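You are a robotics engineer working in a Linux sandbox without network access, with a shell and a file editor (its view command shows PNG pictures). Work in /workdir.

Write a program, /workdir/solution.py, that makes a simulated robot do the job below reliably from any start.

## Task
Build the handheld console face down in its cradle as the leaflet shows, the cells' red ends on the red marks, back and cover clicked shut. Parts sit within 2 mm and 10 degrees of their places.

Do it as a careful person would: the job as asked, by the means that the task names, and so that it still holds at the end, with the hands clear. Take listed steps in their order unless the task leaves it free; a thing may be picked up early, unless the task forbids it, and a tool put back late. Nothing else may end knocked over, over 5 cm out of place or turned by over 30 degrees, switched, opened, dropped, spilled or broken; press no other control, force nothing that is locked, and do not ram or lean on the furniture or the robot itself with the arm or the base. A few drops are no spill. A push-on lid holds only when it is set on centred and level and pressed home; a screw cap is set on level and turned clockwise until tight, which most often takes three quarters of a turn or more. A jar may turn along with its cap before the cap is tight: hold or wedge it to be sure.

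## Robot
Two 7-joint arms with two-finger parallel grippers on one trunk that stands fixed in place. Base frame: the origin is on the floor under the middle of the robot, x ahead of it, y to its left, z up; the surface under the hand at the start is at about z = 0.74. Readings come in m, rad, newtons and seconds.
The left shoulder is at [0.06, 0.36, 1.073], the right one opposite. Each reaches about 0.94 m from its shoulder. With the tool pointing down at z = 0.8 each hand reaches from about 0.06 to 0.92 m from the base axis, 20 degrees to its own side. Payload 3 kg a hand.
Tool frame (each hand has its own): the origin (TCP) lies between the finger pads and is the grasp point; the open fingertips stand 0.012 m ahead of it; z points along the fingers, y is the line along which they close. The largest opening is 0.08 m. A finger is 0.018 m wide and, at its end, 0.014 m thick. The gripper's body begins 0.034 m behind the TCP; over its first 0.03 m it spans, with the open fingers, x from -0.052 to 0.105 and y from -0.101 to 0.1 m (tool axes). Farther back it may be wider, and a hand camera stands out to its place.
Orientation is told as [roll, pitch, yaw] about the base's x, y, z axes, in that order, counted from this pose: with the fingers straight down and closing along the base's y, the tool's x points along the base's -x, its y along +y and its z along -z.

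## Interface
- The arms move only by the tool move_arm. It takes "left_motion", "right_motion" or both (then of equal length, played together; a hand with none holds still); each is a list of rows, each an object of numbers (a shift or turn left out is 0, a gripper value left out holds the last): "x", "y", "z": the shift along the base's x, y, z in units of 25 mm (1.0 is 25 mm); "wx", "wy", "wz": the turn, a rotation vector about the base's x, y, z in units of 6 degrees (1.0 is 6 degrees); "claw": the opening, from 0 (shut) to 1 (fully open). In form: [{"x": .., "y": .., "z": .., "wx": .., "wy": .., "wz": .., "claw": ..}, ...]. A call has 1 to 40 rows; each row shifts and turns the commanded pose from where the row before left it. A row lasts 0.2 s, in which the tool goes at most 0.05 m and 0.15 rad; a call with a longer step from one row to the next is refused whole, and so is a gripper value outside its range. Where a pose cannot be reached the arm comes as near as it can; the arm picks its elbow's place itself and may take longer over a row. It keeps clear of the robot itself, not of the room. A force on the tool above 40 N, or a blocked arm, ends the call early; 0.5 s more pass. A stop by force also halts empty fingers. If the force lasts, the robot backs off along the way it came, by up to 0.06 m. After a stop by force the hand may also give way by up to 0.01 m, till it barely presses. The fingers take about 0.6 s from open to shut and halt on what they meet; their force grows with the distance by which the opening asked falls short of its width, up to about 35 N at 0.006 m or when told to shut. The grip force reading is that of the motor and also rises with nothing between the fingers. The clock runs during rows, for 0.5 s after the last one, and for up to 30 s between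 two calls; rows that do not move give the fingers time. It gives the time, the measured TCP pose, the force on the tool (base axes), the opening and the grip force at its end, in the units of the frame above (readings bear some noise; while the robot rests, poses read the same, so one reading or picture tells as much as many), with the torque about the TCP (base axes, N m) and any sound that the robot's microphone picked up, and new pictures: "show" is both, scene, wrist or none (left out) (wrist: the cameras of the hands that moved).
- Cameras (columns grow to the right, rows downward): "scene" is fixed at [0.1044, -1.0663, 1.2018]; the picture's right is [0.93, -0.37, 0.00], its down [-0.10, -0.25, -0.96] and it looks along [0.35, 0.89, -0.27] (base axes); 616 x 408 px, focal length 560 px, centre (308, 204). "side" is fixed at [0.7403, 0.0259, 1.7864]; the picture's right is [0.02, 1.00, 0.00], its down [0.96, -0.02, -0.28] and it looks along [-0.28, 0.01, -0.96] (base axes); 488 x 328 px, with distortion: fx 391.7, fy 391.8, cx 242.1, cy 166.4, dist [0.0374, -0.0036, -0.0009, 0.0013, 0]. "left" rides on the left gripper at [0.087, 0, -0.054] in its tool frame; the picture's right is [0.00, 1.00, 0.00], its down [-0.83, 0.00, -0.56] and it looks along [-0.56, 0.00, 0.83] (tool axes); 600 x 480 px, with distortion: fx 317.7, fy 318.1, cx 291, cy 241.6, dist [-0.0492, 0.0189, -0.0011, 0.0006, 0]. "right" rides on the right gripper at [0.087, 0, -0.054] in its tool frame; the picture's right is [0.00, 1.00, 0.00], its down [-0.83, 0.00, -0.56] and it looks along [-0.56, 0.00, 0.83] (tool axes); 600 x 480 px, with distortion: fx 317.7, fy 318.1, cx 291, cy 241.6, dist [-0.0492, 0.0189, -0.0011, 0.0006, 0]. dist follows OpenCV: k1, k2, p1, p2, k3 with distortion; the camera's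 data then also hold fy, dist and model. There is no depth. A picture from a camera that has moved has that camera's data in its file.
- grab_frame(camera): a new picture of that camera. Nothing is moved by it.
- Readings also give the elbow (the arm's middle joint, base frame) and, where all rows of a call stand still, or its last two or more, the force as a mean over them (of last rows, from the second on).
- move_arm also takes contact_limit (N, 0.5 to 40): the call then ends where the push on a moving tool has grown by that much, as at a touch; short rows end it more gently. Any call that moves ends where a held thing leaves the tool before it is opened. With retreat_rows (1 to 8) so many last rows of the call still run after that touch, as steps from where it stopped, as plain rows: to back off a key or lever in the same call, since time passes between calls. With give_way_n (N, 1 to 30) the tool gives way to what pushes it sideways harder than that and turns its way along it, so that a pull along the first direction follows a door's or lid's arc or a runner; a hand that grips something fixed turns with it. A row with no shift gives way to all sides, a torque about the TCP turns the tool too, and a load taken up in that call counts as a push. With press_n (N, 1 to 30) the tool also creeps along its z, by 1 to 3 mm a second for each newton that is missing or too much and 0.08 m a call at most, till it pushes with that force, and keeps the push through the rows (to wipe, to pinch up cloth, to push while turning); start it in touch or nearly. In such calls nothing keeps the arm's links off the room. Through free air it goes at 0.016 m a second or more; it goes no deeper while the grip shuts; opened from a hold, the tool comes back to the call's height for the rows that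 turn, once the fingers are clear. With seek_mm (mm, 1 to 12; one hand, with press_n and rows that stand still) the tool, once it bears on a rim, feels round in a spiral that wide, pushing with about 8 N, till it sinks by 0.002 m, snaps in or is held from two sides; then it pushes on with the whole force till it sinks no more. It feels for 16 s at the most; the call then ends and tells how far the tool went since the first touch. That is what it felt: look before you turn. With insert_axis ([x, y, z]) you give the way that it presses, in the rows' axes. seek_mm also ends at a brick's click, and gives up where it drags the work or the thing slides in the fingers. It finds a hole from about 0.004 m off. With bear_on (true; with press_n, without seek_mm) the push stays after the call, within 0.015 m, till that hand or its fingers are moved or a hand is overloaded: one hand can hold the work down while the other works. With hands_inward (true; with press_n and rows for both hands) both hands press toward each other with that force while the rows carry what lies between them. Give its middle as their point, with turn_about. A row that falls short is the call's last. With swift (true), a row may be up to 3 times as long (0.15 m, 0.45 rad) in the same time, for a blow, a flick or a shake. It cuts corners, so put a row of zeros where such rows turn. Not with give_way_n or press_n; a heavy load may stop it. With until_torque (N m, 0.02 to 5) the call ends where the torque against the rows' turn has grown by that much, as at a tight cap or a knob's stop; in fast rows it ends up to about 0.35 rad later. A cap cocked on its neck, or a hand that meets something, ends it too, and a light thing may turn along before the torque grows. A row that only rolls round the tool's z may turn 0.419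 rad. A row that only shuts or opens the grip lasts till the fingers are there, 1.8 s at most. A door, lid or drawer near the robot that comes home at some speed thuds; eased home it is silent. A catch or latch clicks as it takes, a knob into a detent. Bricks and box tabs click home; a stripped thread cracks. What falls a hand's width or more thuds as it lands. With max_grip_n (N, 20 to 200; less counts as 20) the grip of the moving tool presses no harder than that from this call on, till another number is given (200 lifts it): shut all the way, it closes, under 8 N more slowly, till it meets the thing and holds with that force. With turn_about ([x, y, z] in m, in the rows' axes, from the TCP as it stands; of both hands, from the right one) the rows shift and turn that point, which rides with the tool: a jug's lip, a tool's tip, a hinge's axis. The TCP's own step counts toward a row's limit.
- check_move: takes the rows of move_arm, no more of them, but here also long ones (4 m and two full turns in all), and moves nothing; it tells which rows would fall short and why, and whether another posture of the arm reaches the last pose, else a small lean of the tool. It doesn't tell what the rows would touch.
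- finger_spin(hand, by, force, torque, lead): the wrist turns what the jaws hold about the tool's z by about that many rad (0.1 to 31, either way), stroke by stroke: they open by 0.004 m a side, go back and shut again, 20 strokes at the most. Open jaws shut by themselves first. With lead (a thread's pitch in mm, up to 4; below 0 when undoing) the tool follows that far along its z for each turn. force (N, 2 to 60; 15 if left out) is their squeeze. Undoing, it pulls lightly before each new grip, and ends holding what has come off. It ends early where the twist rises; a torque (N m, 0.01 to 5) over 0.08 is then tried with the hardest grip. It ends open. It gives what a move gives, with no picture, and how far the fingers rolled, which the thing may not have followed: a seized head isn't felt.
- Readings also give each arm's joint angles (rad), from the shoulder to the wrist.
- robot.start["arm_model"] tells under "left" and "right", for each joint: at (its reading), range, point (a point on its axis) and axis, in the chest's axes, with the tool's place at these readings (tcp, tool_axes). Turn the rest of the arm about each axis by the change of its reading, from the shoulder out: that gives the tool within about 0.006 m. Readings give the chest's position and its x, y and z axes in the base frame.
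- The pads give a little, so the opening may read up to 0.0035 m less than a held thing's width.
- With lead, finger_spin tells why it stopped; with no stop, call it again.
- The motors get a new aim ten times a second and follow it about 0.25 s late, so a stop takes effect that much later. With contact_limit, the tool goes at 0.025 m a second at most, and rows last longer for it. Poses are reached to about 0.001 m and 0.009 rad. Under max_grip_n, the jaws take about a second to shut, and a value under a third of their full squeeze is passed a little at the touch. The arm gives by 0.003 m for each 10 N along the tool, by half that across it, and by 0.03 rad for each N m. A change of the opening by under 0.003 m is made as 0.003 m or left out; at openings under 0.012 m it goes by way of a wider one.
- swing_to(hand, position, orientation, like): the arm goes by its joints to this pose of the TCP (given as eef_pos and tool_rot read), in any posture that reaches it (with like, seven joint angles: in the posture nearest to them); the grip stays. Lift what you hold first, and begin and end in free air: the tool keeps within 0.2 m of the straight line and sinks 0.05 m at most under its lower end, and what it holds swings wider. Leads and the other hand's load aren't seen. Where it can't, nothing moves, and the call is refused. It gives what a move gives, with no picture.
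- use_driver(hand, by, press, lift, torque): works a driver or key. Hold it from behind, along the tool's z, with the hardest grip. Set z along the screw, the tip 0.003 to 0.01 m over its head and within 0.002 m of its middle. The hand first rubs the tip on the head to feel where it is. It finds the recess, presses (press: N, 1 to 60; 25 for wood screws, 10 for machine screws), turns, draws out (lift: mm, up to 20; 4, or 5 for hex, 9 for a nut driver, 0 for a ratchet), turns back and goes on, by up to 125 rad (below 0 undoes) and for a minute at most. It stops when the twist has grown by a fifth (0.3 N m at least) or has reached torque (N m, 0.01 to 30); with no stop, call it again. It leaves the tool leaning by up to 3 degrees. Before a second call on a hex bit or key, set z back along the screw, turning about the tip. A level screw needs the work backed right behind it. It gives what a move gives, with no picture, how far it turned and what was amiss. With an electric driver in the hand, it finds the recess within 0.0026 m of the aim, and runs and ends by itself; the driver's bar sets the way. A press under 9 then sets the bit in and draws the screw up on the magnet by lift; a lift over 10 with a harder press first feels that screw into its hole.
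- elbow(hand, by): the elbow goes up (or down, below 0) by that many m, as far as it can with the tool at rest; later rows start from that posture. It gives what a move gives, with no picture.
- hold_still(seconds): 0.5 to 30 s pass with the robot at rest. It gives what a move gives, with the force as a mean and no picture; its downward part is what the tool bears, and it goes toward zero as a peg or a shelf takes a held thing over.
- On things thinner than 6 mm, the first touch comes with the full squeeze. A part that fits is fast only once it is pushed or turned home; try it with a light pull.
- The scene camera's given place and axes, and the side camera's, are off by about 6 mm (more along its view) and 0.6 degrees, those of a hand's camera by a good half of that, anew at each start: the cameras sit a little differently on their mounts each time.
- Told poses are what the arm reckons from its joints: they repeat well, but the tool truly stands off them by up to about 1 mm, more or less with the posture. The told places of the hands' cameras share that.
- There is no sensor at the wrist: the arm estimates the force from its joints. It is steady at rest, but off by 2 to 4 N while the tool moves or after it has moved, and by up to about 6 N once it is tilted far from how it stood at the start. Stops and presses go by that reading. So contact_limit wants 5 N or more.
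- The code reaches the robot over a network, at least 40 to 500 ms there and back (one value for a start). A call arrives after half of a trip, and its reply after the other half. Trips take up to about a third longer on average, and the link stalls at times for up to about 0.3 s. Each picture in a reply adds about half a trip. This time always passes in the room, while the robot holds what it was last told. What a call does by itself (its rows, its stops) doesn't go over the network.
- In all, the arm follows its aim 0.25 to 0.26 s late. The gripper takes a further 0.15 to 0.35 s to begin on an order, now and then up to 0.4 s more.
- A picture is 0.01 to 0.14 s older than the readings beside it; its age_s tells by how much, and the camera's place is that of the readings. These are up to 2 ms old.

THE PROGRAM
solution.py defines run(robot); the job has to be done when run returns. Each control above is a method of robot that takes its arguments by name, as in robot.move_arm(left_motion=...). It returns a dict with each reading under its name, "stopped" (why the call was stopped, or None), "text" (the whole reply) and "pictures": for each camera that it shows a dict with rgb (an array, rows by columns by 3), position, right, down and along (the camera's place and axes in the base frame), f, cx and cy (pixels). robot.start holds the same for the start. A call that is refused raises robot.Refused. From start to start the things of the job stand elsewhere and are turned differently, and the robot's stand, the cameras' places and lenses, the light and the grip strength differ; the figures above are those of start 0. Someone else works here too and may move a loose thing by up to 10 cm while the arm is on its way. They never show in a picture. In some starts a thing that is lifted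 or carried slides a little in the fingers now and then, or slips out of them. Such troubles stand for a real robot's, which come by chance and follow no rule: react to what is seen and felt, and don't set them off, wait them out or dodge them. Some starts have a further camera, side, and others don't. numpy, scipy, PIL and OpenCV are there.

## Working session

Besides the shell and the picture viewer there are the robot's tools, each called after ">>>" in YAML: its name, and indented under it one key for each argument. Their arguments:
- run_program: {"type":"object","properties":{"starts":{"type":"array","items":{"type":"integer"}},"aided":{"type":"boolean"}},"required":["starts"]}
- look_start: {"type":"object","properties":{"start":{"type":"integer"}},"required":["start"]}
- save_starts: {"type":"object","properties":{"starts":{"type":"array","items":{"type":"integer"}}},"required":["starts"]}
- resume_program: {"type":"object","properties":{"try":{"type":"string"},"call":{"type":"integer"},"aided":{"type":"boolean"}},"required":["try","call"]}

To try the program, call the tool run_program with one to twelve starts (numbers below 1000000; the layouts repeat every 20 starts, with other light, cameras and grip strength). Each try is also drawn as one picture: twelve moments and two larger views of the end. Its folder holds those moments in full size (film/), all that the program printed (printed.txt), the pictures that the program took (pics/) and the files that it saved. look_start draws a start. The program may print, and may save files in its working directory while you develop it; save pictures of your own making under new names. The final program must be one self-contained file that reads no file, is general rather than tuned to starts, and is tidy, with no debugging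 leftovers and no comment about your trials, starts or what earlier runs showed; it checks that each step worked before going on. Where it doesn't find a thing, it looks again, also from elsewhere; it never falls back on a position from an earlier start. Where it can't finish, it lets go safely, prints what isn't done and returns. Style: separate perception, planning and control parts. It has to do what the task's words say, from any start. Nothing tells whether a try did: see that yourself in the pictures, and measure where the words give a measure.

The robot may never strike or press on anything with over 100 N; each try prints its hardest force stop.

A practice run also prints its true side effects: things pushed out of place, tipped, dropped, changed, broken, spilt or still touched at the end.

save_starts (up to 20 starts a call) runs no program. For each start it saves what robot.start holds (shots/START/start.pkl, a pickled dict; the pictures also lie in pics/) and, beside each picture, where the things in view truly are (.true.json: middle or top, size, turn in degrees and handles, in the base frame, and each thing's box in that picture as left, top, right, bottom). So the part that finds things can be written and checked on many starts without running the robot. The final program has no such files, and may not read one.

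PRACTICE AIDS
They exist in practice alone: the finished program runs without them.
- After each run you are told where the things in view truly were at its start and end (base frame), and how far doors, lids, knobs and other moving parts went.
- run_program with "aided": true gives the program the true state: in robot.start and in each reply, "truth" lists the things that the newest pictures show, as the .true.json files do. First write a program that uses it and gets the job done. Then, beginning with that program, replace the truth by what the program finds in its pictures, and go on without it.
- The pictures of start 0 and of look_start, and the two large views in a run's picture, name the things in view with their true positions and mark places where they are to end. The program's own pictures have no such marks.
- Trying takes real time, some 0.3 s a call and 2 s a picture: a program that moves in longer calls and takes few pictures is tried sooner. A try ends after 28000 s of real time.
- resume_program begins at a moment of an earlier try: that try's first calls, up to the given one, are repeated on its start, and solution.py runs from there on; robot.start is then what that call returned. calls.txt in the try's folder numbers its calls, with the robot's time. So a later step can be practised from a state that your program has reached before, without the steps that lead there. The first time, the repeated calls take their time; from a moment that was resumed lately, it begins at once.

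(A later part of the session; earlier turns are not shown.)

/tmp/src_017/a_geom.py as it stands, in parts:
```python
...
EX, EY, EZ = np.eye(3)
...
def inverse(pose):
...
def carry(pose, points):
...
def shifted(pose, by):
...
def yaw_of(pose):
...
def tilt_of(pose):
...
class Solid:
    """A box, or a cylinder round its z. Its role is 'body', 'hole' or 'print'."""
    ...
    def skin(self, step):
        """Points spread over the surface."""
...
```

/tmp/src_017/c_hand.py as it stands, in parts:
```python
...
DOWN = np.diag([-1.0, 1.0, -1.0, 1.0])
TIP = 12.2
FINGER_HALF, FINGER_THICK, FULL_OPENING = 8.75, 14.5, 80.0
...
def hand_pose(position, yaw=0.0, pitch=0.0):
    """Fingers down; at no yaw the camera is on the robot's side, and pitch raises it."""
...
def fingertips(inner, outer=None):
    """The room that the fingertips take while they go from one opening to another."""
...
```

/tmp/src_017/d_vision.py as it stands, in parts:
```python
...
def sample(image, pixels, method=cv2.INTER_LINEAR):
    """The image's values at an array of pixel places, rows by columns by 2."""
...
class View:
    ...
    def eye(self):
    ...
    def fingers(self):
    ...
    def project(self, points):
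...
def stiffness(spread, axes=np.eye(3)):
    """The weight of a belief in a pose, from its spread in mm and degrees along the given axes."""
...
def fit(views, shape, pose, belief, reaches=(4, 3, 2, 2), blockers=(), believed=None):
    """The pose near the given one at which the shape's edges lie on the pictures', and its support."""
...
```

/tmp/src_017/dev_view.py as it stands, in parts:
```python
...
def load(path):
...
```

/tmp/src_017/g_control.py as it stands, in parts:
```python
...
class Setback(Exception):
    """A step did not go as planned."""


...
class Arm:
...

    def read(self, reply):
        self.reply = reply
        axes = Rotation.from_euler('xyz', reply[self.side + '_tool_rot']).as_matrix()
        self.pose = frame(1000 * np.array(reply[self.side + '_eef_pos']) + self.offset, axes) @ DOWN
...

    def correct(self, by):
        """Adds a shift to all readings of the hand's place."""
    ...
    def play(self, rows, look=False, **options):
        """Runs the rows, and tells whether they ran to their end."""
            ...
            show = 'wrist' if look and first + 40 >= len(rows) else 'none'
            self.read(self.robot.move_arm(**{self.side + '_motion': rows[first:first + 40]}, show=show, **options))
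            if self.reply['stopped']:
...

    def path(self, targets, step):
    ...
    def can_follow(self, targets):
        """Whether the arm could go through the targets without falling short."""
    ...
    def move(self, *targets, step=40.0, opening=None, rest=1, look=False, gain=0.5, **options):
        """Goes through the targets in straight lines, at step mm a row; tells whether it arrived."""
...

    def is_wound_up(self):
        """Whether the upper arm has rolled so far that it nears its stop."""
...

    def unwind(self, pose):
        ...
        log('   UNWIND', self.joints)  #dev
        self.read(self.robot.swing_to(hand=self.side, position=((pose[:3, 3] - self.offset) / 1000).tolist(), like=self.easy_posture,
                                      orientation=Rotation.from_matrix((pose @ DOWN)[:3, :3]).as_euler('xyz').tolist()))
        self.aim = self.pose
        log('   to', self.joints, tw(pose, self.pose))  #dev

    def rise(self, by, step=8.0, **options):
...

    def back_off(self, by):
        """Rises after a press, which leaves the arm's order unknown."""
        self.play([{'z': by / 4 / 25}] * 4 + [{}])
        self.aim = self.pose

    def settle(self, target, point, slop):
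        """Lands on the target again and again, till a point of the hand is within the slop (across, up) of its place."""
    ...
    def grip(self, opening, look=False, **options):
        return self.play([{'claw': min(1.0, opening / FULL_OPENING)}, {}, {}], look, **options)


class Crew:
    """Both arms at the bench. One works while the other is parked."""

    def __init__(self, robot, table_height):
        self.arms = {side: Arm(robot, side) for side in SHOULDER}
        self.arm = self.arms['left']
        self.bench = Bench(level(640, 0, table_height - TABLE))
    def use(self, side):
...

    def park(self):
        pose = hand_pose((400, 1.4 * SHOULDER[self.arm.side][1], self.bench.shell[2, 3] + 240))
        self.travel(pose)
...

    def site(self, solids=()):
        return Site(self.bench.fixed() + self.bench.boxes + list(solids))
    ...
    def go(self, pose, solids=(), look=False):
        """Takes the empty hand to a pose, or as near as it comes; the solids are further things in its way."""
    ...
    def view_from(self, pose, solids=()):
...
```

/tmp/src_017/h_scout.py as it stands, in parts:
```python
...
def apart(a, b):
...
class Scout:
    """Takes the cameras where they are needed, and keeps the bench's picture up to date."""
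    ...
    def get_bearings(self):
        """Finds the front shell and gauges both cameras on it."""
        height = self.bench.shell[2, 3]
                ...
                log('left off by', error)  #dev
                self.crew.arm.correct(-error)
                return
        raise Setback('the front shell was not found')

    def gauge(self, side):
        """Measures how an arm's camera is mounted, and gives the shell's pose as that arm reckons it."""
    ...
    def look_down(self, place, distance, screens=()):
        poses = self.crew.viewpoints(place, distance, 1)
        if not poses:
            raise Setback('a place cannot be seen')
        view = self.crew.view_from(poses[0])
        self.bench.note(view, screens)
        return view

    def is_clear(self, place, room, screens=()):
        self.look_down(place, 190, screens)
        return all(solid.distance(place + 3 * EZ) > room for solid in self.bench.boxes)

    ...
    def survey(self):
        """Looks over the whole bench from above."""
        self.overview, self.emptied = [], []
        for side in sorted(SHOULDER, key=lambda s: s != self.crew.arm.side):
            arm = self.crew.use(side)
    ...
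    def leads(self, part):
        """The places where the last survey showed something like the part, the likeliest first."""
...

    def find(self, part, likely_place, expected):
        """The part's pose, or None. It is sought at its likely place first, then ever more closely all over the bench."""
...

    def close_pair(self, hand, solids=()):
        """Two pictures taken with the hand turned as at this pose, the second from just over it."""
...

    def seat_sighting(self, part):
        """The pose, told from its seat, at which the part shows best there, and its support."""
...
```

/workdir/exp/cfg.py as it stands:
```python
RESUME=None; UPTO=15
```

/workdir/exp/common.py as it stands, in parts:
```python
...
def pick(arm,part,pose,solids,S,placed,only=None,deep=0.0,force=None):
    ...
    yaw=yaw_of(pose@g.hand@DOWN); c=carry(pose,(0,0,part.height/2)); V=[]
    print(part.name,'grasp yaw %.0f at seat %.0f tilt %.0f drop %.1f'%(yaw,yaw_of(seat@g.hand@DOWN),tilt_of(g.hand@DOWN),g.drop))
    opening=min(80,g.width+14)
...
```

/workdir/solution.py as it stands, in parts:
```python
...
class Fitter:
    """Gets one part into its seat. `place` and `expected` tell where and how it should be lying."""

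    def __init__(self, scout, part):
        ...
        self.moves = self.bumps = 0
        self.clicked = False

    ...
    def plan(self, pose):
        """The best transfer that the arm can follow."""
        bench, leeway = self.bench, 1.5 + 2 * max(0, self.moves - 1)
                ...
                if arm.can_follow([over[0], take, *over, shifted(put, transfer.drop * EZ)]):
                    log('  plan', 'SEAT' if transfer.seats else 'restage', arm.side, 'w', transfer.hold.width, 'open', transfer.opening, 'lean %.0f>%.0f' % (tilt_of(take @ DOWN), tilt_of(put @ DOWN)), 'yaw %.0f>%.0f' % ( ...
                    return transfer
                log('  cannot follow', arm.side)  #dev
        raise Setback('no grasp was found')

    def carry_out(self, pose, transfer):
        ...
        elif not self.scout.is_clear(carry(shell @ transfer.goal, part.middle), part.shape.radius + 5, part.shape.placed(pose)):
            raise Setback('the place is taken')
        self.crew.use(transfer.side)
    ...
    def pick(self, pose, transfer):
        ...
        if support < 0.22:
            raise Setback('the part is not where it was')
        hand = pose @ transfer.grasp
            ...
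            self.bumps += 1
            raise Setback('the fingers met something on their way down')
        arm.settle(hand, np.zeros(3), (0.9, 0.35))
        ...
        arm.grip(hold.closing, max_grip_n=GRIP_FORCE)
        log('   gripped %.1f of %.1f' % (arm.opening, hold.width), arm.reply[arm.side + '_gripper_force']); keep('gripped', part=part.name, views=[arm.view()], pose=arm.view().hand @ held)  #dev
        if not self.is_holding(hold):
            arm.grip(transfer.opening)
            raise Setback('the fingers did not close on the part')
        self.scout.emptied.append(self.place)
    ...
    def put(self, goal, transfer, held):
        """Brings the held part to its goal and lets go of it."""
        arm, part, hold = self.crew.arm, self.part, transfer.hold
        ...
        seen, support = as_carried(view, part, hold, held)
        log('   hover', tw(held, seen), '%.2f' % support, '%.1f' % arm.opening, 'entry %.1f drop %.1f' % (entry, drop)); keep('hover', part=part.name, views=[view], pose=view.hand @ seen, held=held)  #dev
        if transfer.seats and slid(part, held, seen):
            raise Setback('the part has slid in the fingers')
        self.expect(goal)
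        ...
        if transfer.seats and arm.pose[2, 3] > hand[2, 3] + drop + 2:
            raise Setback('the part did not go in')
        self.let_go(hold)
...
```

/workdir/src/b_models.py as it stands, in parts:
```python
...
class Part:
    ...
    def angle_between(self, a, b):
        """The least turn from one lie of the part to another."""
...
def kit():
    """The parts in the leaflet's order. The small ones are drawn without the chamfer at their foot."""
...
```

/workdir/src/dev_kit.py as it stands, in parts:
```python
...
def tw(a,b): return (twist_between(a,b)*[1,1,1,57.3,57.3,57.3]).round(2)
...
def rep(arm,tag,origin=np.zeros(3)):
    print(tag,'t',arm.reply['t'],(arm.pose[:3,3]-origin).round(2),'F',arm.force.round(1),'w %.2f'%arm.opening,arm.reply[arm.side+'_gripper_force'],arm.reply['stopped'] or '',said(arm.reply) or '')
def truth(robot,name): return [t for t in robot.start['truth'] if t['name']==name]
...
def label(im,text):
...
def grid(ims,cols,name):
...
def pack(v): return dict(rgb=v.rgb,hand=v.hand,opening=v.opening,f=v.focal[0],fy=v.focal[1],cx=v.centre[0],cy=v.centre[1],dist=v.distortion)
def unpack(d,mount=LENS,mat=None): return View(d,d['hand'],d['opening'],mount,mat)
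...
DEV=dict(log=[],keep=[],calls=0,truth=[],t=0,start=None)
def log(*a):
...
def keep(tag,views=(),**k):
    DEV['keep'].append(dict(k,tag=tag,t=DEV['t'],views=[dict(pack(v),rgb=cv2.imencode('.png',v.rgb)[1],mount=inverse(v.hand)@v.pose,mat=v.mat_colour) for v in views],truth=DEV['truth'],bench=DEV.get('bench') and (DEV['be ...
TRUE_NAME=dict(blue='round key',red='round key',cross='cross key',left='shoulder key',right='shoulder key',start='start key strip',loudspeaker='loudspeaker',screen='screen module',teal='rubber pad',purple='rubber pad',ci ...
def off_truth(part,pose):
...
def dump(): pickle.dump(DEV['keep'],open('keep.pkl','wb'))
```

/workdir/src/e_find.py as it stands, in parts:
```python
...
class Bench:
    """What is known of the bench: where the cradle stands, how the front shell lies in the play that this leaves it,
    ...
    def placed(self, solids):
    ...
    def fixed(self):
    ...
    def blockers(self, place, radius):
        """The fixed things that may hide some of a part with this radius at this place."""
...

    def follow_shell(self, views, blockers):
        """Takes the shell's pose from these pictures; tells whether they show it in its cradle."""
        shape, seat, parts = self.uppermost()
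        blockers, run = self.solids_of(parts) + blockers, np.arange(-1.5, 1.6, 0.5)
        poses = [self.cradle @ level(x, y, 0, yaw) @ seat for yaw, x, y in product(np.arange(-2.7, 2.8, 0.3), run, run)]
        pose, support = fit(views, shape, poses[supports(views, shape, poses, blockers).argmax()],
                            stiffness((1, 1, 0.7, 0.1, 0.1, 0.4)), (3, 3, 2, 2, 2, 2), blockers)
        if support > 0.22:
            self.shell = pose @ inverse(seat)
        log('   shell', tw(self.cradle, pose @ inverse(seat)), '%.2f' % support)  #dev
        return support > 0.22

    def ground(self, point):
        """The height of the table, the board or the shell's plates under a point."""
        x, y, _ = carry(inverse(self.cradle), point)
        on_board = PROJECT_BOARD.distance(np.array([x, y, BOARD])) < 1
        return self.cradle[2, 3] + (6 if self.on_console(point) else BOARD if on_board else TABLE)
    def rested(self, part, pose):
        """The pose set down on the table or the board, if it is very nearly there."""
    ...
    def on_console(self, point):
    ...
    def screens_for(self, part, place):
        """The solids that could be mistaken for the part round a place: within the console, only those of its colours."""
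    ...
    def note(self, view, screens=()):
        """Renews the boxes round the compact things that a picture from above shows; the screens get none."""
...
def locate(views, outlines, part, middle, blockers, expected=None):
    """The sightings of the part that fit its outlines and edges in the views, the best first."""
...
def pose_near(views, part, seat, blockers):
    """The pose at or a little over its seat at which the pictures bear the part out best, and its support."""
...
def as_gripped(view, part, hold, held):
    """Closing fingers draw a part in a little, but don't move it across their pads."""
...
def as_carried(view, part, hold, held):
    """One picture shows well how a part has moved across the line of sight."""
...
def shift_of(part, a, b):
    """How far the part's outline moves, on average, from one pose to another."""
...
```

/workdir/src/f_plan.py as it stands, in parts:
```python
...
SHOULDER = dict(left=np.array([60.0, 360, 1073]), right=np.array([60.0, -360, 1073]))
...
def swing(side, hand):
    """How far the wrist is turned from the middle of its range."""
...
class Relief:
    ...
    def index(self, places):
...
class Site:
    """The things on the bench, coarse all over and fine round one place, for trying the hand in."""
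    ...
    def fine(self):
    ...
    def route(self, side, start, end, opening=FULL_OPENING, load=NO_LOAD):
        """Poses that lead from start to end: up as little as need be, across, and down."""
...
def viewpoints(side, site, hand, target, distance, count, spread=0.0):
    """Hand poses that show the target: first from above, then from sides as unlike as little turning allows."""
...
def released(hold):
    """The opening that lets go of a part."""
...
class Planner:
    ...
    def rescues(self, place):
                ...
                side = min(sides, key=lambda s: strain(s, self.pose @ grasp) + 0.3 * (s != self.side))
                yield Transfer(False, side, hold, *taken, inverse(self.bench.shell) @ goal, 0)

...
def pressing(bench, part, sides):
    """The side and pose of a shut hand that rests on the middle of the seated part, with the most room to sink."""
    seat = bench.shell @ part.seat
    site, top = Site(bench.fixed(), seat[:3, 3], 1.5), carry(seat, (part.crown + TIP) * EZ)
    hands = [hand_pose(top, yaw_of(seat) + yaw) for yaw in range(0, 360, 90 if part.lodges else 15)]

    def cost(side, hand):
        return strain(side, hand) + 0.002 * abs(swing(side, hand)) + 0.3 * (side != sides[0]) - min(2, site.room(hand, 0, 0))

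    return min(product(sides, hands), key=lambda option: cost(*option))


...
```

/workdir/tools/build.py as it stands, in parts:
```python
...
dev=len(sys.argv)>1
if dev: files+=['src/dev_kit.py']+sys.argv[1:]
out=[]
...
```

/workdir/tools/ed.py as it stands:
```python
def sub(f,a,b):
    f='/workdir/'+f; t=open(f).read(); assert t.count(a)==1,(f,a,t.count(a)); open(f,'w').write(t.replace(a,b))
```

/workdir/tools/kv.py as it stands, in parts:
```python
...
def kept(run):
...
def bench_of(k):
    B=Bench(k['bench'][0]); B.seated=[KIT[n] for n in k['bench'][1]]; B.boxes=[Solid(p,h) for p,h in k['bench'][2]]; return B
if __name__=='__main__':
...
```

```bash
cd /workdir && cat > /tmp/e3.py <<'E'
import sys; sys.path.insert(0,'/workdir/tools')
from ed import sub
G='src/g_control.py'
sub(G,'''    """A step did not go as planned."""
''','''    """A step did not go as planned; it may be tried again."""


class DeadEnd(Exception):
    """The job cannot go on."""
''')
sub(G,'''    def read(self, reply):
        self.reply = reply
''','''    def order(self, control, **arguments):
        try:
            self.read(control(**arguments))
        except self.robot.Refused as refusal:
            self.aim = self.pose
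            raise Setback(str(refusal)) from refusal

    def read(self, reply):
        self.reply = reply
''')
sub(G,"self.read(self.robot.move_arm(**{self.side + '_motion': rows[first:first + 40]}, show=show, **options))","self.order(self.robot.move_arm, **{self.side + '_motion': rows[first:first + 40]}, show=show, **options)")
sub(G,'''        self.read(self.robot.swing_to(hand=self.side, position=((pose[:3, 3] - self.offset) / 1000).tolist(), like=self.easy_posture,
                                      orientation=Rotation.from_matrix((pose @ DOWN)[:3, :3]).as_euler('xyz').tolist()))
''','''        self.order(self.robot.swing_to, hand=self.side, position=((pose[:3, 3] - self.offset) / 1000).tolist(),
                   orientation=Rotation.from_matrix((pose @ DOWN)[:3, :3]).as_euler('xyz').tolist(), like=self.easy_posture)
''')
sub(G,'''    def back_off(self, by):
        """Rises after a press, which leaves the arm's order unknown."""
        self.play([{'z': by / 4 / 25}] * 4 + [{}])
        self.aim = self.pose
''','''    def bear_down(self, by):
        """Orders the hand deeper into what it rests on, which the arm's give turns into a push; gives that push."""
        self.aim = shifted(self.aim, -by * EZ)
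        self.play([{'z': -by / 3 / 25}] * 3 + [{}] * 2)
        return self.force[2]
''')
sub(G,'''        return self.play([{'claw': min(1.0, opening / FULL_OPENING)}, {}, {}], look, **options)
''','''        return self.play([{'claw': min(1.0, opening / FULL_OPENING)}, {}, {}], look, **options)

    def let_go(self, opening):
        """Opens the fingers and rises; fingers that have come to rest round something else are freed of that first."""
        self.grip(opening)
        if self.opening > opening + 1.5:
            self.grip(self.opening + 5)
        self.rise(20)
''')
sub(G,"self.bench.shell[2, 3] + 240","self.bench.cradle[2, 3] + 240")
sub(G,'''    def park(self):''','''    def sides(self):
        """The working arm's side, then the other's."""
        return sorted(self.arms, key=lambda side: side != self.arm.side)

    def persist(self, step, tries, goal):
        """Repeats a step till it tells that it is done. After a setback the hand rises clear."""
        reason = 'it did not come right'
        for _ in range(tries):
            try:
                if step():
                    return
            except Setback as setback:
                log('  SETBACK', setback)  #dev
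                reason = setback
                self.arm.rise(20)
        raise DeadEnd(f'could not {goal}: {reason}')

    def park(self):''')
S='src/h_scout.py'
t=open('/workdir/'+S).read()
a=t.index('    def close_pair'); 
head=t[:a].replace('self.bench.shell','self.bench.cradle')
open('/workdir/'+S,'w').write(head+t[a:])
sub(S,'''        """Finds the front shell and gauges both cameras on it."""''','''        """Finds the front shell in its cradle, gauges both cameras on it, and looks over the bench."""''')
sub(S,'''                self.bench.cradle = shell
                self.bench.cradle = self.gauge('right')
''','''                self.bench.cradle = self.bench.shell = shell
                self.bench.cradle = self.bench.shell = self.gauge('right')
''')
sub(S,'''                self.crew.arm.correct(-error)
                return
''','''                self.crew.arm.correct(-error)
                self.survey()
                return True
''')
sub(S,"for side in sorted(SHOULDER, key=lambda s: s != self.crew.arm.side):","for side in self.crew.sides():")
t=open('/workdir/'+S).read()
a=t.index('    def find(self'); b=t.index('    def close_pair'); c=t.index('    def seat_sighting')
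t=t[:a]+'''    def find(self, part, likely_places, expected):
        """The part's pose. It is sought at its likely places first, then ever more closely all over the bench."""
        for count, least in ((3, 0.45), (5, 0.4), (6, 0.28)):
            mistaken = []
            for number, place in enumerate(likely_places + self.leads(part)):
                sighting = self.examine(part, place, None if number else expected, count, mistaken)
                if sighting and sighting.support + 0.1 * sighting.worth > least:
                    return self.bench.rested(part, sighting.pose)
            self.survey()
        raise DeadEnd(f'the {part.name} was not found')

    def home_in(self, part, place, screens, mistaken):
        """A picture from over what looks most like the part near a place, and its spot in it; or None."""
        for _ in range(3):
            top = self.look_down(place, 160 + part.shape.radius)
            spots = [spot for spot in (self.bench.spots(top, part, screens) if top else [])
                     if spot.doubt < 1.3 and all(apart(spot.middle, other) > 12 for other in mistaken)]
            if not spots:
                log('  nothing at', place - self.bench.cradle[:3, 3]); keep('nothing', part=part.name, views=[top] if top else [])  #dev
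                return None
            spot = min(spots, key=lambda s: s.doubt + apart(s.middle, place) / 200)
            step, place = apart(spot.middle, place), spot.middle
            if step < 25:
                break
        return top, spot

    def examine(self, part, place, expected, count, mistaken):
        """The best sighting, from so many sides, of what looks most like the part near a place; or None."""
        radius, screens = part.shape.radius, self.bench.screens_for(part, place)
        found = self.home_in(part, place, screens, mistaken)
        if not found:
            return None
        top, spot = found
        place, arm = spot.middle, self.crew.arm
        mistaken.append(place)
        poses = self.crew.viewpoints(place, 110 + radius, count)
        views, outlines = ([top], [spot.outline]) if self.crew.arm is arm else ([], [])
        for pose in poses[len(views):]:
            view = self.crew.view_from(pose)
            near = [spot for spot in self.bench.spots(view, part, screens) if apart(spot.middle, place) < 12 + radius / 2]
            if near:
                views.append(view)
                outlines.append(min(near, key=lambda s: apart(s.middle, place)).outline)
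        if len(views) < 2:
            log('  lost from sight at', place - self.bench.cradle[:3, 3])  #dev
            return None
        sighting = locate(views, outlines, part, place, self.bench.blockers(place, radius), expected)[0]
        self.bench.note(top, part.shape.placed(sighting.pose))
        log('  seen', self.crew.arm.side, carry(inverse(self.bench.shell), sighting.pose[:3, 3]).round(1), 'tilt %.0f doubt %.2f sup %.2f worth %.2f n%d' % (tilt_of(sighting.pose), spot.doubt, sighting.support, sighting.worth, len(views)), off_truth(part, sighting.pose)); keep('seen', part=part.name, views=views, pose=sighting.pose, outlines=outlines, place=place, expected=expected)  #dev
        return sighting

'''+t[b:c]+'''    def follow_shell(self, views, blockers):
        if not self.bench.follow_shell(views, blockers):
            raise Setback('the console is not seen in its cradle')

    def look_at_seat(self, part):
        """The pose of the part if it shows in or just over its seat, or else None."""
        seat = self.bench.shell @ part.seat
        poses = self.crew.viewpoints(carry(seat, part.size[2] * EZ), 115 + part.shape.radius, 3)
        views = [self.crew.view_from(pose, part.shape.placed(shifted(seat, 15 * EZ))) for pose in poses]
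        self.bench.follow_shell(views, part.shape.placed(seat))
        seat = self.bench.shell @ part.seat
        pose, support = pose_near(views, part, seat, self.bench.blockers(seat[:3, 3], part.shape.radius))
        keep('check', part=part.name, views=views, pose=pose, shell=self.bench.shell); error = inverse(seat) @ pose  #dev
        log('  CHECK', (carry(error, part.middle) - part.middle).round(2), tw(np.eye(4), error)[3:].round(1), '%.2f' % support, off_truth(part, seat))  #dev
        return pose if support > 0.3 else None
'''
open('/workdir/'+S,'w').write(t)
sub(S,'''        poses = self.crew.viewpoints(place, distance, 1)
        if not poses:
            raise Setback('a place cannot be seen')
        view = self.crew.view_from(poses[0])
        self.bench.note(view, screens)
        return view

    def is_clear(self, place, room, screens=()):
        self.look_down(place, 190, screens)
        return all(''','''        """A picture of a place from above, or None if no arm can take one."""
        for pose in self.crew.viewpoints(place, distance, 1):
            view = self.crew.view_from(pose)
            self.bench.note(view, screens)
            return view
        return None

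    def is_clear(self, place, room, screens=()):
        return self.look_down(place, 190, screens) and all(''')
E
python3 /tmp/e3.py && cat > src/i_job.py <<'E'
from h_scout import *

# ======================================================================
# Control: the job.
# ======================================================================

TABLE_HEIGHT = 740.0
GRIP_FORCE, TOUCH_FORCE, HARDEST_PRESS = 20, 7, 29


class Fitter:
    """Gets one part into its seat. `place` and `expected` tell where and how it should be lying."""

    def __init__(self, scout, part):
        self.scout, self.crew, self.bench, self.part = scout, scout.crew, scout.bench, part
        self.place = self.expected = None
        self.moves = self.bumps = self.presses = 0
        self.holding = self.clicked = False

    def step(self):
        """Looks where the part is and does the next thing that it needs; tells whether it needs no more."""
        pose = self.look()
        self.expect(pose)
        lodges = self.part.lodges
        if self.is_seated(pose):
            return True
        if self.is_over_seat(pose, 5, 9, 50) and self.moves and (self.presses < 2 or self.clicked):
            self.press(home=lodges and self.is_over_seat(pose, 2, lodges + 1.6, 9))
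        else:
            self.carry_out(pose, self.plan(pose))
        return False

    def expect(self, pose):
        self.place, self.expected = carry(pose, self.part.middle), pose

    def look(self):
        if self.expected is not None and self.is_over_seat(self.expected, 3, 9, 15):
            pose = self.scout.look_at_seat(self.part)
            if pose is not None:
                return pose
        places = [self.place] * (self.place is not None) + [carry(self.bench.shell, 12 * EZ)] * bool(self.moves)
        return self.scout.find(self.part, places, self.expected)

    def is_over_seat(self, pose, across, height, angle):
        """Whether the part at this pose is within so much of its seat."""
        seat = self.bench.shell @ self.part.seat
        x, y, z = carry(pose, self.part.middle) - carry(seat, self.part.middle)
        return np.hypot(x, y) < across and -3 < z < height and self.part.angle_between(seat, pose) < angle

    def is_seated(self, pose):
        """A click tells better than a picture that a part is right down; so does a press on one that seemed proud."""
        if self.part.lodges:
            return self.clicked and self.is_over_seat(pose, 2, 3, 9)
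        return self.is_over_seat(pose, 1.8, 1.4 if self.presses else 0.9, 8)

    def plan(self, pose):
        """The best transfer that the arm can follow."""
        bench, leeway = self.bench, 1.5 + 2 * max(0, self.moves - 1)

        def places():
            return free_places(bench, SHOULDER, self.place)

        for boxes, margin, rescue in ((bench.boxes, 2.5 + self.bumps, False), (bench.boxes, 1.0, False),
                                      (bench.boxes, 0.8, True), ([], 1.0, False), ([], 0.3, True)):
            planner = Planner(bench, self.part, pose, self.crew.arm.side, boxes, margin)
            for transfer in islice(planner.rescues(places()[0]) if rescue else planner.transfers(places, leeway), 12):
                arm = self.crew.use(transfer.side)
                take, put = pose @ transfer.grasp, bench.shell @ transfer.goal @ transfer.grasp
                over = [shifted(hand, 40 * EZ) for hand in (take, put)]
                if arm.can_follow([over[0], take, *over, shifted(put, transfer.drop * EZ)]):
                    log('  plan', 'SEAT' if transfer.seats else 'rescue' if rescue else 'restage', arm.side, 'w', round(transfer.hold.width, 1), 'open', round(transfer.opening, 1), 'lean %.0f>%.0f' % (tilt_of(take @ DOWN), tilt_of(put @ DOWN)), 'yaw %.0f>%.0f' % (yaw_of(take @ DOWN), yaw_of(put @ DOWN)), 'drop %.1f' % transfer.drop, 'tcp', transfer.grasp[:3, 3].round(1), 'noboxes' * (boxes is not self.bench.boxes), 'tight' * (margin < 2))  #dev
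                    return transfer
                log('  cannot follow', arm.side)  #dev
        raise Setback('no grasp was found')

    def carry_out(self, pose, transfer):
        part, lying = self.part, self.part.shape.placed(pose)
        if transfer.seats:
            views = self.scout.close_pair(shifted(self.bench.shell @ transfer.goal @ transfer.grasp, transfer.drop * EZ), lying)
            keep('shell', part=part.name, views=views)  #dev
            self.scout.follow_shell(views, lying)
        elif not self.scout.is_clear(carry(self.bench.shell @ transfer.goal, part.middle), part.shape.radius + 5, lying):
            raise Setback('the place is taken')
        self.crew.use(transfer.side)
        pose, held = self.take(pose, transfer)
        try:
            held, first_seen = self.lift(transfer.hold, held)
            self.put(transfer, held, first_seen)
        except Setback:
            self.put_back(pose, transfer.hold, held)
            raise

    def take(self, pose, transfer):
        """Closes the fingers on the part; gives the pose in which it lay and its pose in the hand."""
        arm, part, hold = self.crew.arm, self.part, transfer.hold
        views = self.scout.close_pair(pose @ transfer.grasp, part.shape.placed(pose))
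        before = pose  #dev
        pose, support = fit(views, part.shape, pose, stiffness((1.5, 1.5, 0.03, 0.03, 0.03, 1)), (5, 4, 3, 2, 2, 2),
                            self.bench.blockers(self.place, part.shape.radius))
        log('   refined', tw(before, pose), '%.2f' % support); keep('pair', part=part.name, views=views, pose=pose, before=before)  #dev
        if support < 0.22:
            self.expected = None
            raise Setback('the part is not where it was')
        hand = pose @ transfer.grasp
        arm.move(shifted(hand, (arm.aim[2, 3] - hand[2, 3]) * EZ), opening=transfer.opening, rest=4)
        if not arm.move(hand, step=2, contact_limit=TOUCH_FORCE):
            self.bumps += 1
            raise Setback('the fingers met something on their way down')
        arm.settle(hand, np.zeros(3), (0.9, 0.35))
        held = shifted(inverse(transfer.grasp), carry(inverse(arm.pose), hand[:3, 3]) * (1, 0, 1))
        arm.grip(hold.closing, max_grip_n=GRIP_FORCE)
        log('   gripped %.1f of %.1f' % (arm.opening, hold.width), arm.reply[arm.side + '_gripper_force'])  #dev
        if not -4.5 < arm.opening - hold.width < 1.5:
            arm.let_go(max(transfer.opening, arm.opening + 4))
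            raise Setback('the fingers did not close on the part')
        self.scout.emptied.append(self.place)
        self.holding, self.moves, self.presses, self.clicked = True, self.moves + 1, 0, False
        return pose, held

    def carry_along(self, route, step):
        if not self.crew.arm.move(*route, step=step, look=True):
            raise Setback('the part did not get where it should')

    def lift(self, hold, held):
        """Lifts the part; gives its pose in the hand, and how that looks to the check for sliding."""
        arm = self.crew.arm
        self.carry_along([shifted(arm.aim, 18 * EZ)], 6)
        view = arm.view()
        seen, support = as_gripped(view, self.part, hold, held)
        log('   lifted', tw(held, seen), '%.2f' % support, '%.1f' % arm.opening); keep('lifted', part=self.part.name, views=[view], pose=view.hand @ seen, held=held)  #dev
        return seen, as_carried(view, self.part, hold, seen)[0]

    def check_hold(self, hold, held, first_seen):
        view = self.crew.arm.view()
        seen, support = as_carried(view, self.part, hold, held)
        log('   hover', tw(first_seen, seen), '%.2f' % support, '%.1f' % self.crew.arm.opening); keep('hover', part=self.part.name, views=[view], pose=view.hand @ seen, held=held)  #dev
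        if shift_of(self.part, first_seen, seen) > 0.87 or shift_of(self.part, held, seen) > 1.4:
            raise Setback('the part has slid in the fingers')

    def put(self, transfer, held, first_seen):
        """Brings the held part to its goal and lets go of it."""
        arm, part, hold, goal = self.crew.arm, self.part, transfer.hold, self.bench.shell @ transfer.goal
        site, hand, lodges = Site(self.bench.fixed(), goal[:3, 3]), goal @ inverse(held), transfer.seats * part.lodges
        drop = max(lodges, 1.5 * bool(lodges) - release_room(site, hand, hold))
        entry = max(drop, 0.3 - site.fine.room(carry(goal, part.skin)))
        self.carry_along(self.crew.route(arm.aim, shifted(hand, (entry + 5) * EZ), arm.opening, carry(held, part.skin[::3])), 25)
        if transfer.seats:
            self.check_hold(hold, held, first_seen)
            arm.settle(shifted(hand, entry * EZ), held[:3, 3], (0.25, 0.4))
            self.check_hold(hold, held, first_seen)
        if entry > drop + 0.5 or not transfer.seats:
            arm.move(shifted(hand, drop * EZ), step=1.5, contact_limit=TOUCH_FORCE)
        log('   down', tw(hand, arm.pose), arm.force, 'entry %.1f drop %.1f' % (entry, drop))  #dev
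        if transfer.seats and arm.pose[2, 3] > hand[2, 3] + drop + 2:
            raise Setback('the part did not go in')
        self.expect(goal)
        arm.let_go(released(hold))

    def put_back(self, pose, hold, held):
        """Sets the part down where it lay, or on the board if that was in the console; or notes where it fell."""
        arm, part = self.crew.arm, self.part
        if not arm.has_lost_load():
            if self.bench.on_console(pose[:3, 3]):
                pose = set_on(part, pose, free_places(self.bench, [arm.side], self.place)[0])
            hand = pose @ inverse(held)
            arm.move(*self.crew.route(arm.aim, shifted(hand, 14 * EZ), arm.opening, carry(held, part.skin[::3])), step=25)
        if arm.has_lost_load():
            x, y, _ = place = carry(arm.pose @ held, part.middle)
            self.place, self.expected = np.array([x, y, self.bench.ground(place) + part.middle[2]]), None
        else:
            arm.move(shifted(arm.aim, (hand[2, 3] - arm.aim[2, 3]) * EZ), step=1.5, contact_limit=TOUCH_FORCE)
            self.expect(arm.pose @ held)
            arm.let_go(released(hold))

    def press(self, home):
        """Touches the part down with shut fingertips. To get it home, they push ever harder till it clicks."""
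        side, hand, room = pressing(self.bench, self.part, self.crew.sides())
        arm, height = self.crew.use(side), self.place[2] + self.part.middle[2] + TIP
        self.presses += 1
        self.crew.go(shifted(hand, (height - hand[2, 3] + 20) * EZ), self.part.shape.placed(self.expected))
        arm.rise(-8, step=3, opening=0, rest=4)
        clicks, free = arm.clicks, arm.force[2]
        arm.move(shifted(hand, -min(room, 1.5) * EZ), step=1.5, contact_limit=TOUCH_FORCE)
        log('   touched', tw(hand, arm.pose)[:3], arm.force)  #dev
        push = 0.0
        for _ in range(9 if home else 0):
            if push < (10 if arm.clicks > clicks else HARDEST_PRESS - 2):
                push = arm.bear_down(min(2.5, 0.3 * (HARDEST_PRESS - push))) - free
                log('   pressed %.1f' % push, tw(hand, arm.pose)[:3], arm.force)  #dev
        self.clicked |= arm.clicks > clicks
        arm.rise(30)
        self.expect(self.bench.shell @ self.part.seat)


def run(robot):
    crew, parts = Crew(robot, TABLE_HEIGHT), kit()
    scout, seated = Scout(crew), crew.bench.seated
    try:
        crew.persist(scout.get_bearings, 3, 'find the bench')
        for part in parts:
            crew.persist(Fitter(scout, part).step, 24, f'seat the {part.name}')
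            seated.append(part)
        print('The console is built.')
    except DeadEnd as dead_end:
        print(f'Stopped: {dead_end}. Not fitted: {", ".join(part.name for part in parts[len(seated):])}.')
    crew.stand_clear()
E
cat > /tmp/e4.py <<'E'
import sys; sys.path.insert(0,'/workdir/tools')
from ed import sub
G='src/g_control.py'
sub(G,'''    def is_wound_up(self):''','''    def has_lost_load(self):
        return 'left the tool' in (self.reply['stopped'] or '')

    def is_wound_up(self):''')
sub(G,'''    def site(self, solids=()):''','''    def stand_clear(self):
        try:
            self.park()
        except Setback as setback:
            print(f'The {self.arm.side} hand is not parked: {setback}.')

    def site(self, solids=()):''')
sub('src/i_job.py',"self.holding = self.clicked = False","self.clicked = False")
sub('src/i_job.py',"self.holding, self.moves, self.presses, self.clicked = True, self.moves + 1, 0, False","self.moves, self.presses, self.clicked = self.moves + 1, 0, False")
sub('src/f_plan.py','''    """The side and pose of a shut hand that rests on the middle of the seated part, with the most room to sink."""''','''    """The side and pose of a shut hand on the middle of the seated part that has room to sink, and that room."""''')
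sub('src/f_plan.py','''    hands = [hand_pose(top, yaw_of(seat) + yaw) for yaw in range(0, 360, 90 if part.lodges else 15)]

    def cost(side, hand):
        return strain(side, hand) + 0.002 * abs(swing(side, hand)) + 0.3 * (side != sides[0]) - min(2, site.room(hand, 0, 0))

    return min(product(sides, hands), key=lambda option: cost(*option))
''','''    hands = [hand_pose(top, yaw_of(seat) + yaw) for yaw in range(0, 360, 180 if part.lodges else 15)]

    def cost(side, hand, room):
        return strain(side, hand) + 0.002 * abs(swing(side, hand)) + 0.3 * (side != sides[0]) - min(2, room)

    return min(((side, hand, site.room(hand, 0, 0)) for side in sides for hand in hands), key=lambda option: cost(*option))
''')
E
python3 /tmp/e4.py; grep -n "commanded pose now lies" -r runs/017_start8/log.txt | head -1
```

```text
192:1185.0      >> stopped in row 7 (left hand): the force on the tool changed by as much as was asked; the commanded pose now lies on the row's line, as far along as the tool got
```

```bash
cd /workdir && cat > /tmp/e5.py <<'E'
import sys; sys.path.insert(0,'/workdir/tools')
from ed import sub
J='src/i_job.py'; G='src/g_control.py'
sub(G,'''    def has_lost_load(self):
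        return 'left the tool' in (self.reply['stopped'] or '')
''','''    def has_lost(self, width):
        """Whether a thing of this width is gone from between the fingers."""
        return 'left the tool' in (self.reply['stopped'] or '') or self.opening < width - 4.5
''')
sub(J,"        if not arm.has_lost_load():","        if not arm.has_lost(hold.width):")
sub(J,"        if arm.has_lost_load():","        if arm.has_lost(hold.width):")
sub(J,'''    def carry_along(self, route, step):
        if not self.crew.arm.move(*route, step=step, look=True):''','''    def carry_along(self, hold, route, step):
        if not self.crew.arm.move(*route, step=step, look=True) or self.crew.arm.has_lost(hold.width):''')
sub(J,"self.carry_along([shifted","self.carry_along(hold, [shifted")
sub(J,"self.carry_along(self.crew.route(","self.carry_along(hold, self.crew.route(")
sub(J,'''            self.scout.follow_shell(views, lying)
''','''            if not self.bench.follow_shell(views, lying) and not self.bench.on_console(self.place):
                raise Setback('the console is not seen in its cradle')
''')
sub('src/h_scout.py','''    def follow_shell(self, views, blockers):
        if not self.bench.follow_shell(views, blockers):
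            raise Setback('the console is not seen in its cradle')

''','')
sub(J,'''        arm, height = self.crew.use(side), self.place[2] + self.part.middle[2] + TIP
        self.presses += 1
        self.crew.go(shifted(hand, (height - hand[2, 3] + 20) * EZ), self.part.shape.placed(self.expected))
        arm.rise(-8, step=3, opening=0, rest=4)
        clicks, free = arm.clicks, arm.force[2]
        arm.move(shifted(hand, -min(room, 1.5) * EZ), step=1.5, contact_limit=TOUCH_FORCE)
        log('   touched', tw(hand, arm.pose)[:3], arm.force)  #dev
        push = 0.0
        for _ in range(9 if home else 0):
            if push < (10 if arm.clicks > clicks else HARDEST_PRESS - 2):
                push = arm.bear_down(min(2.5, 0.3 * (HARDEST_PRESS - push))) - free
                log('   pressed %.1f' % push, tw(hand, arm.pose)[:3], arm.force)  #dev
        self.clicked |= arm.clicks > clicks
''','''        arm, top = self.crew.use(side), carry(self.expected, self.part.shape.hull)[:, 2].max()
        self.presses += 1
        self.crew.go(shifted(hand, (top + 16 + TIP - hand[2, 3]) * EZ), self.part.shape.placed(self.expected))
        arm.grip(0)
        arm.rise(-10, step=3)
        clicks, free = arm.clicks, arm.force[2]
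        arm.move(shifted(hand, -min(room, 1.5) * EZ), step=1.5, contact_limit=TOUCH_FORCE)
        log('   touched', tw(hand, arm.pose)[:3], arm.force)  #dev
        push = 0.0
        for _ in range(9 if home else 0):
            push = arm.bear_down(min(2.5, 0.3 * (HARDEST_PRESS - push))) - free
            log('   pressed %.1f' % push, tw(hand, arm.pose)[:3], arm.force)  #dev
            if push > (10 if arm.clicks > clicks else HARDEST_PRESS - 3):
                break
        self.clicked |= arm.clicks > clicks
''')
sub(J,'''            crew.persist(Fitter''','''            log(part.name.upper()); save_state(scout, len(seated))  #dev
            crew.persist(Fitter''')
sub(J,'''        crew.persist(scout.get_bearings, 3, 'find the bench')
        for part in parts:
''','''        DEV['bench'] = crew.bench  #dev
        if RESUME: load_state(scout, RESUME, parts)  #dev
        else:  #dev
          pass  #dev
        crew.persist(scout.get_bearings, 3, 'find the bench')
        for part in parts:
''')
sub(J,'''        if RESUME: load_state(scout, RESUME, parts)  #dev
        else:  #dev
          pass  #dev
''','')
sub('src/dev_kit.py',"DEV['bench'].shell,[p.name for p in DEV['bench'].seated],[(b.pose,b.half) for b in DEV['bench'].boxes])","DEV['bench'].shell,[p.name for p in DEV['bench'].seated],[(b.pose,b.half) for b in DEV['bench'].boxes],DEV['bench'].cradle)")
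sub('tools/kv.py',"B=Bench(k['bench'][0]); ","B=Bench(k['bench'][-1] if len(k['bench'])>3 else k['bench'][0]); B.shell=k['bench'][0]; ")
E
python3 /tmp/e5.py; cat > exp/j1.py <<'E'
def save_state(sc,k):
    pickle.dump(dict(k=k,t=DEV['t'],arms={s:(a.mount,a.offset,a.mat_colour,a.easy_posture) for s,a in sc.crew.arms.items()},side=sc.crew.arm.side,shell=sc.bench.shell,cradle=sc.bench.cradle,boxes=[(x.pose,x.half) for x in sc.bench.boxes],
        emptied=sc.emptied,overview=[dict(pack(v),rgb=cv2.imencode('.png',v.rgb)[1],mount=inverse(v.hand)@v.pose,mat=v.mat_colour) for v in sc.overview]),open('state%d.pkl'%k,'wb'))
def load_state(sc,f,parts):
    D=pickle.load(open(f,'rb'))
    for s,(m,o,c,*e) in D['arms'].items():
        a=sc.crew.arms[s]; a.mount,a.mat_colour=m,c; a.correct(o); a.easy_posture=e[0] if e else dict(left=[0.14,-0.164,0.099,2.197,0.017,1.107,0.23],right=[0.365,-0.089,0.091,2.36,0.01,0.869,0.447])[s]
    sc.crew.arm=sc.crew.arms[D['side']]; sc.bench.shell=D['shell']; sc.bench.cradle=D.get('cradle',D['shell']); sc.bench.boxes=[Solid(p,h) for p,h in D['boxes']]; sc.bench.seated+=parts[:D['k']]; sc.emptied=D['emptied']
    sc.overview=[unpack(dict(v,rgb=cv2.imdecode(v['rgb'],1)),v['mount'],v['mat']) for v in D['overview']]
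real_run=run
def run(robot):
    import traceback
    try:
        if not RESUME: real_run(robot)
        else:
            crew=Crew(robot,TABLE_HEIGHT); sc=Scout(crew); bench=DEV['bench']=crew.bench; parts=kit(); load_state(sc,RESUME,parts)
            for k in range(len(bench.seated),UPTO):
                log(parts[k].name.upper()); save_state(sc,k)
                crew.persist(Fitter(sc,parts[k]).step,24,'seat'); bench.seated.append(parts[k])
            crew.stand_clear()
    except Exception: log(traceback.format_exc()); print('CRASH',traceback.format_exc()[-300:])
    dump(); print(len(DEV['bench'].seated),'parts, t',DEV['t'],'setbacks',sum('SETBACK' in l for l in DEV['log']))
E
cat > tools/v4.py <<'E'
from kv import *
K=kept('017_start4'); 
for k in [k for k in K if k['tag']=='seen' and 'strip' in k['part'] and k['t']>460][:2]:
    B=bench_of(k); part=KIT[k['part']]
    for m in (0.8,0.3):
        t0=time.time(); P=Planner(B,part,k['pose'],'right',B.boxes,m)
        T=list(islice(P.rescues(free_places(B,SHOULDER,k['pose'][:3,3])[0]),3))
        print(m,round(time.time()-t0,1),[(t.side,round(t.hold.width,1),t.opening,round(tilt_of(k['pose']@t.grasp@DOWN)),carry(inverse(B.shell)@k['pose']@t.grasp,TIP*EZ).round(1)) for t in T])
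K=kept('017_start9'); 
for k in [k for k in K if k['tag']=='seen' and 'pad' in k['part'] and bench_of(k).on_console(k['pose'][:3,3])][:1]:
    B=bench_of(k); part=KIT[k['part']]
    for m in (0.8,0.3):
        t0=time.time(); P=Planner(B,part,k['pose'],'right',B.boxes,m)
        T=list(islice(P.rescues(free_places(B,SHOULDER,k['pose'][:3,3])[0]),3))
        print(m,round(time.time()-t0,1),[(t.side,round(t.hold.width,1),t.opening,round(tilt_of(k['pose']@t.grasp@DOWN)),carry(inverse(B.shell)@k['pose']@t.grasp,TIP*EZ).round(1)) for t in T])
k=[k for k in kept('017_start1') if k['tag']=='leaflet'][0]; v=views(k)[0]
cv2.imwrite('view/kv.png',cv2.resize(v.rgb[:,:,::-1],None,fx=2,fy=2,interpolation=cv2.INTER_CUBIC))
E
OMP_NUM_THREADS=1 python3 tools/v4.py
```

```text
0.8 0.5 [('right', np.float64(1.3), np.float64(10.3), 17, array([ -5.4, -61.5,  16.3])), ('right', np.float64(1.3), np.float64(10.3), 17, array([ -5.4, -61.5,  16.3]))]
0.3 0.5 [('right', np.float64(1.3), np.float64(5.300000000000001), 9, array([-26.4, -40.9,  13.4])), ('right', np.float64(1.3), np.float64(5.300000000000001), 9, array([-26.4, -40.9,  13.4])), ('right', np.float64(1.3), np.float64(10.3), 17, array([ -5.4, -61.5,  16.3]))]
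0.8 0.5 [('right', np.float64(1.3), np.float64(10.3), 6, array([-26.3, -40.4,  14.4])), ('right', np.float64(1.3), np.float64(10.3), 6, array([-26.3, -40.4,  14.4]))]
0.3 0.5 [('right', np.float64(1.3), np.float64(10.3), 6, array([-26.4, -40.3,  14.2])), ('right', np.float64(1.3), np.float64(10.3), 6, array([-26.4, -40.3,  14.2]))]
0.8 0.8 [('left', np.float64(33.0), np.float64(42.0), 7, array([ 4.3, 50.3, 11.8])), ('right', np.float64(33.0), np.float64(42.0), 7, array([ 4.3, 50.3, 11.8])), ('left', np.float64(33.0), np.float64(42.0), 7, array([ 4.2, 53.3, 12.2]))]
0.3 0.8 [('left', np.float64(33.0), np.float64(42.0), 7, array([ 4.3, 50.3, 11.8])), ('right', np.float64(33.0), np.float64(42.0), 7, array([ 4.3, 50.3, 11.8])), ('left', np.float64(33.0), np.float64(42.0), 7, array([ 4.2, 53.3, 12.2]))]
```

View /workdir/view/kv.png

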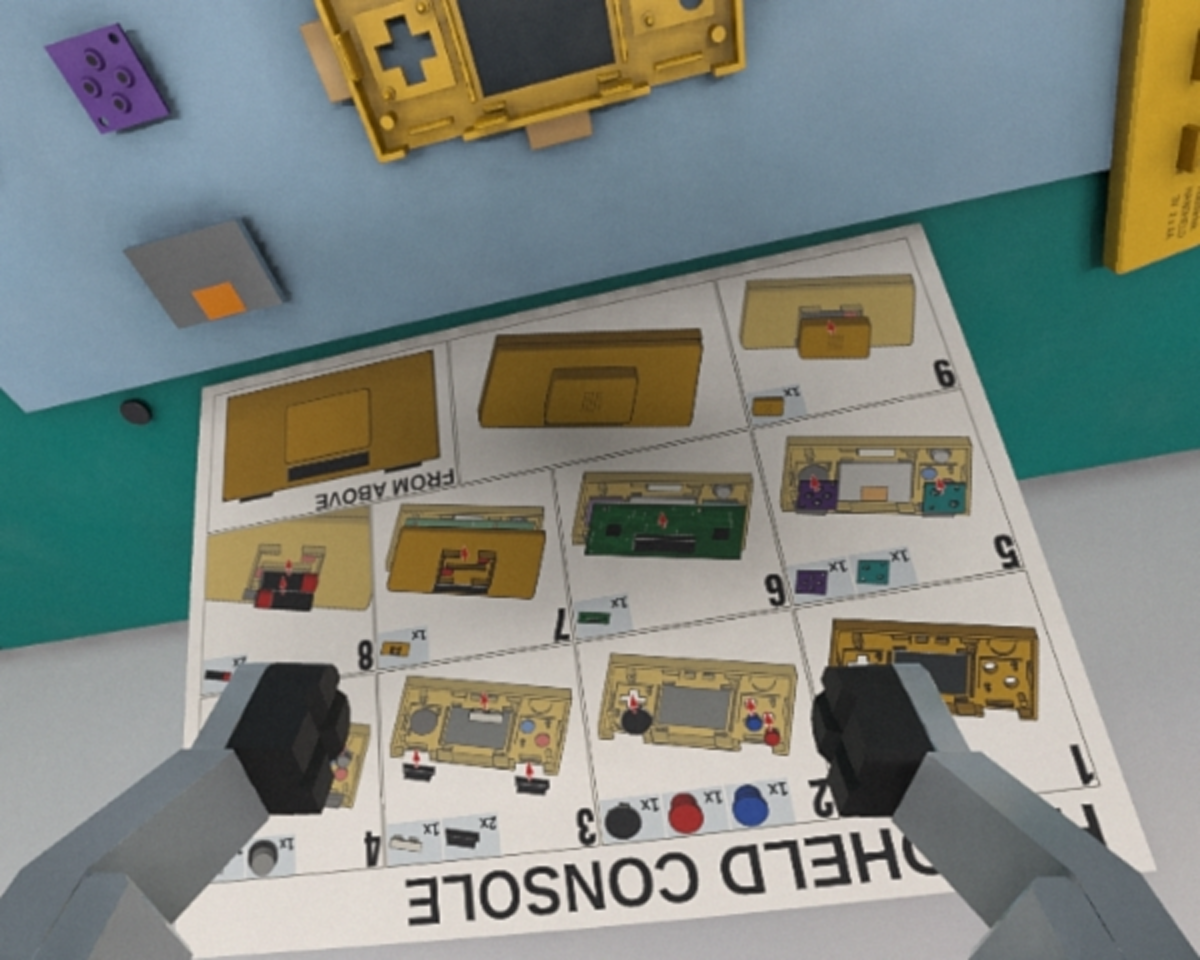

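```bash
cd /workdir && cat > tools/v5.py <<'E'
from kv import *
ims=[]
for s in (0,1,2,3,4,6,7,8,9,10,11,12):
    k=[k for k in kept('017_start%d'%s) if k['tag']=='leaflet'][0]; v=views(k)[0]; S=k['bench'][0]
    u,w=np.meshgrid(np.arange(215,-215,-1.0),np.arange(285,20,-1.0))
    P=np.stack([124+w*np.sin(np.radians(30.3)),u,-20+w*np.cos(np.radians(30.3))],-1)
    im=sample(v.rgb[:,:,::-1].copy(),v.project(carry(S,P)),cv2.INTER_CUBIC); ims.append(label(np.clip(im*1.25,0,255).astype(np.uint8),s))
grid(ims,3,'kv')
E
OMP_NUM_THREADS=1 python3 tools/v5.py
```

```text
(no output)
```

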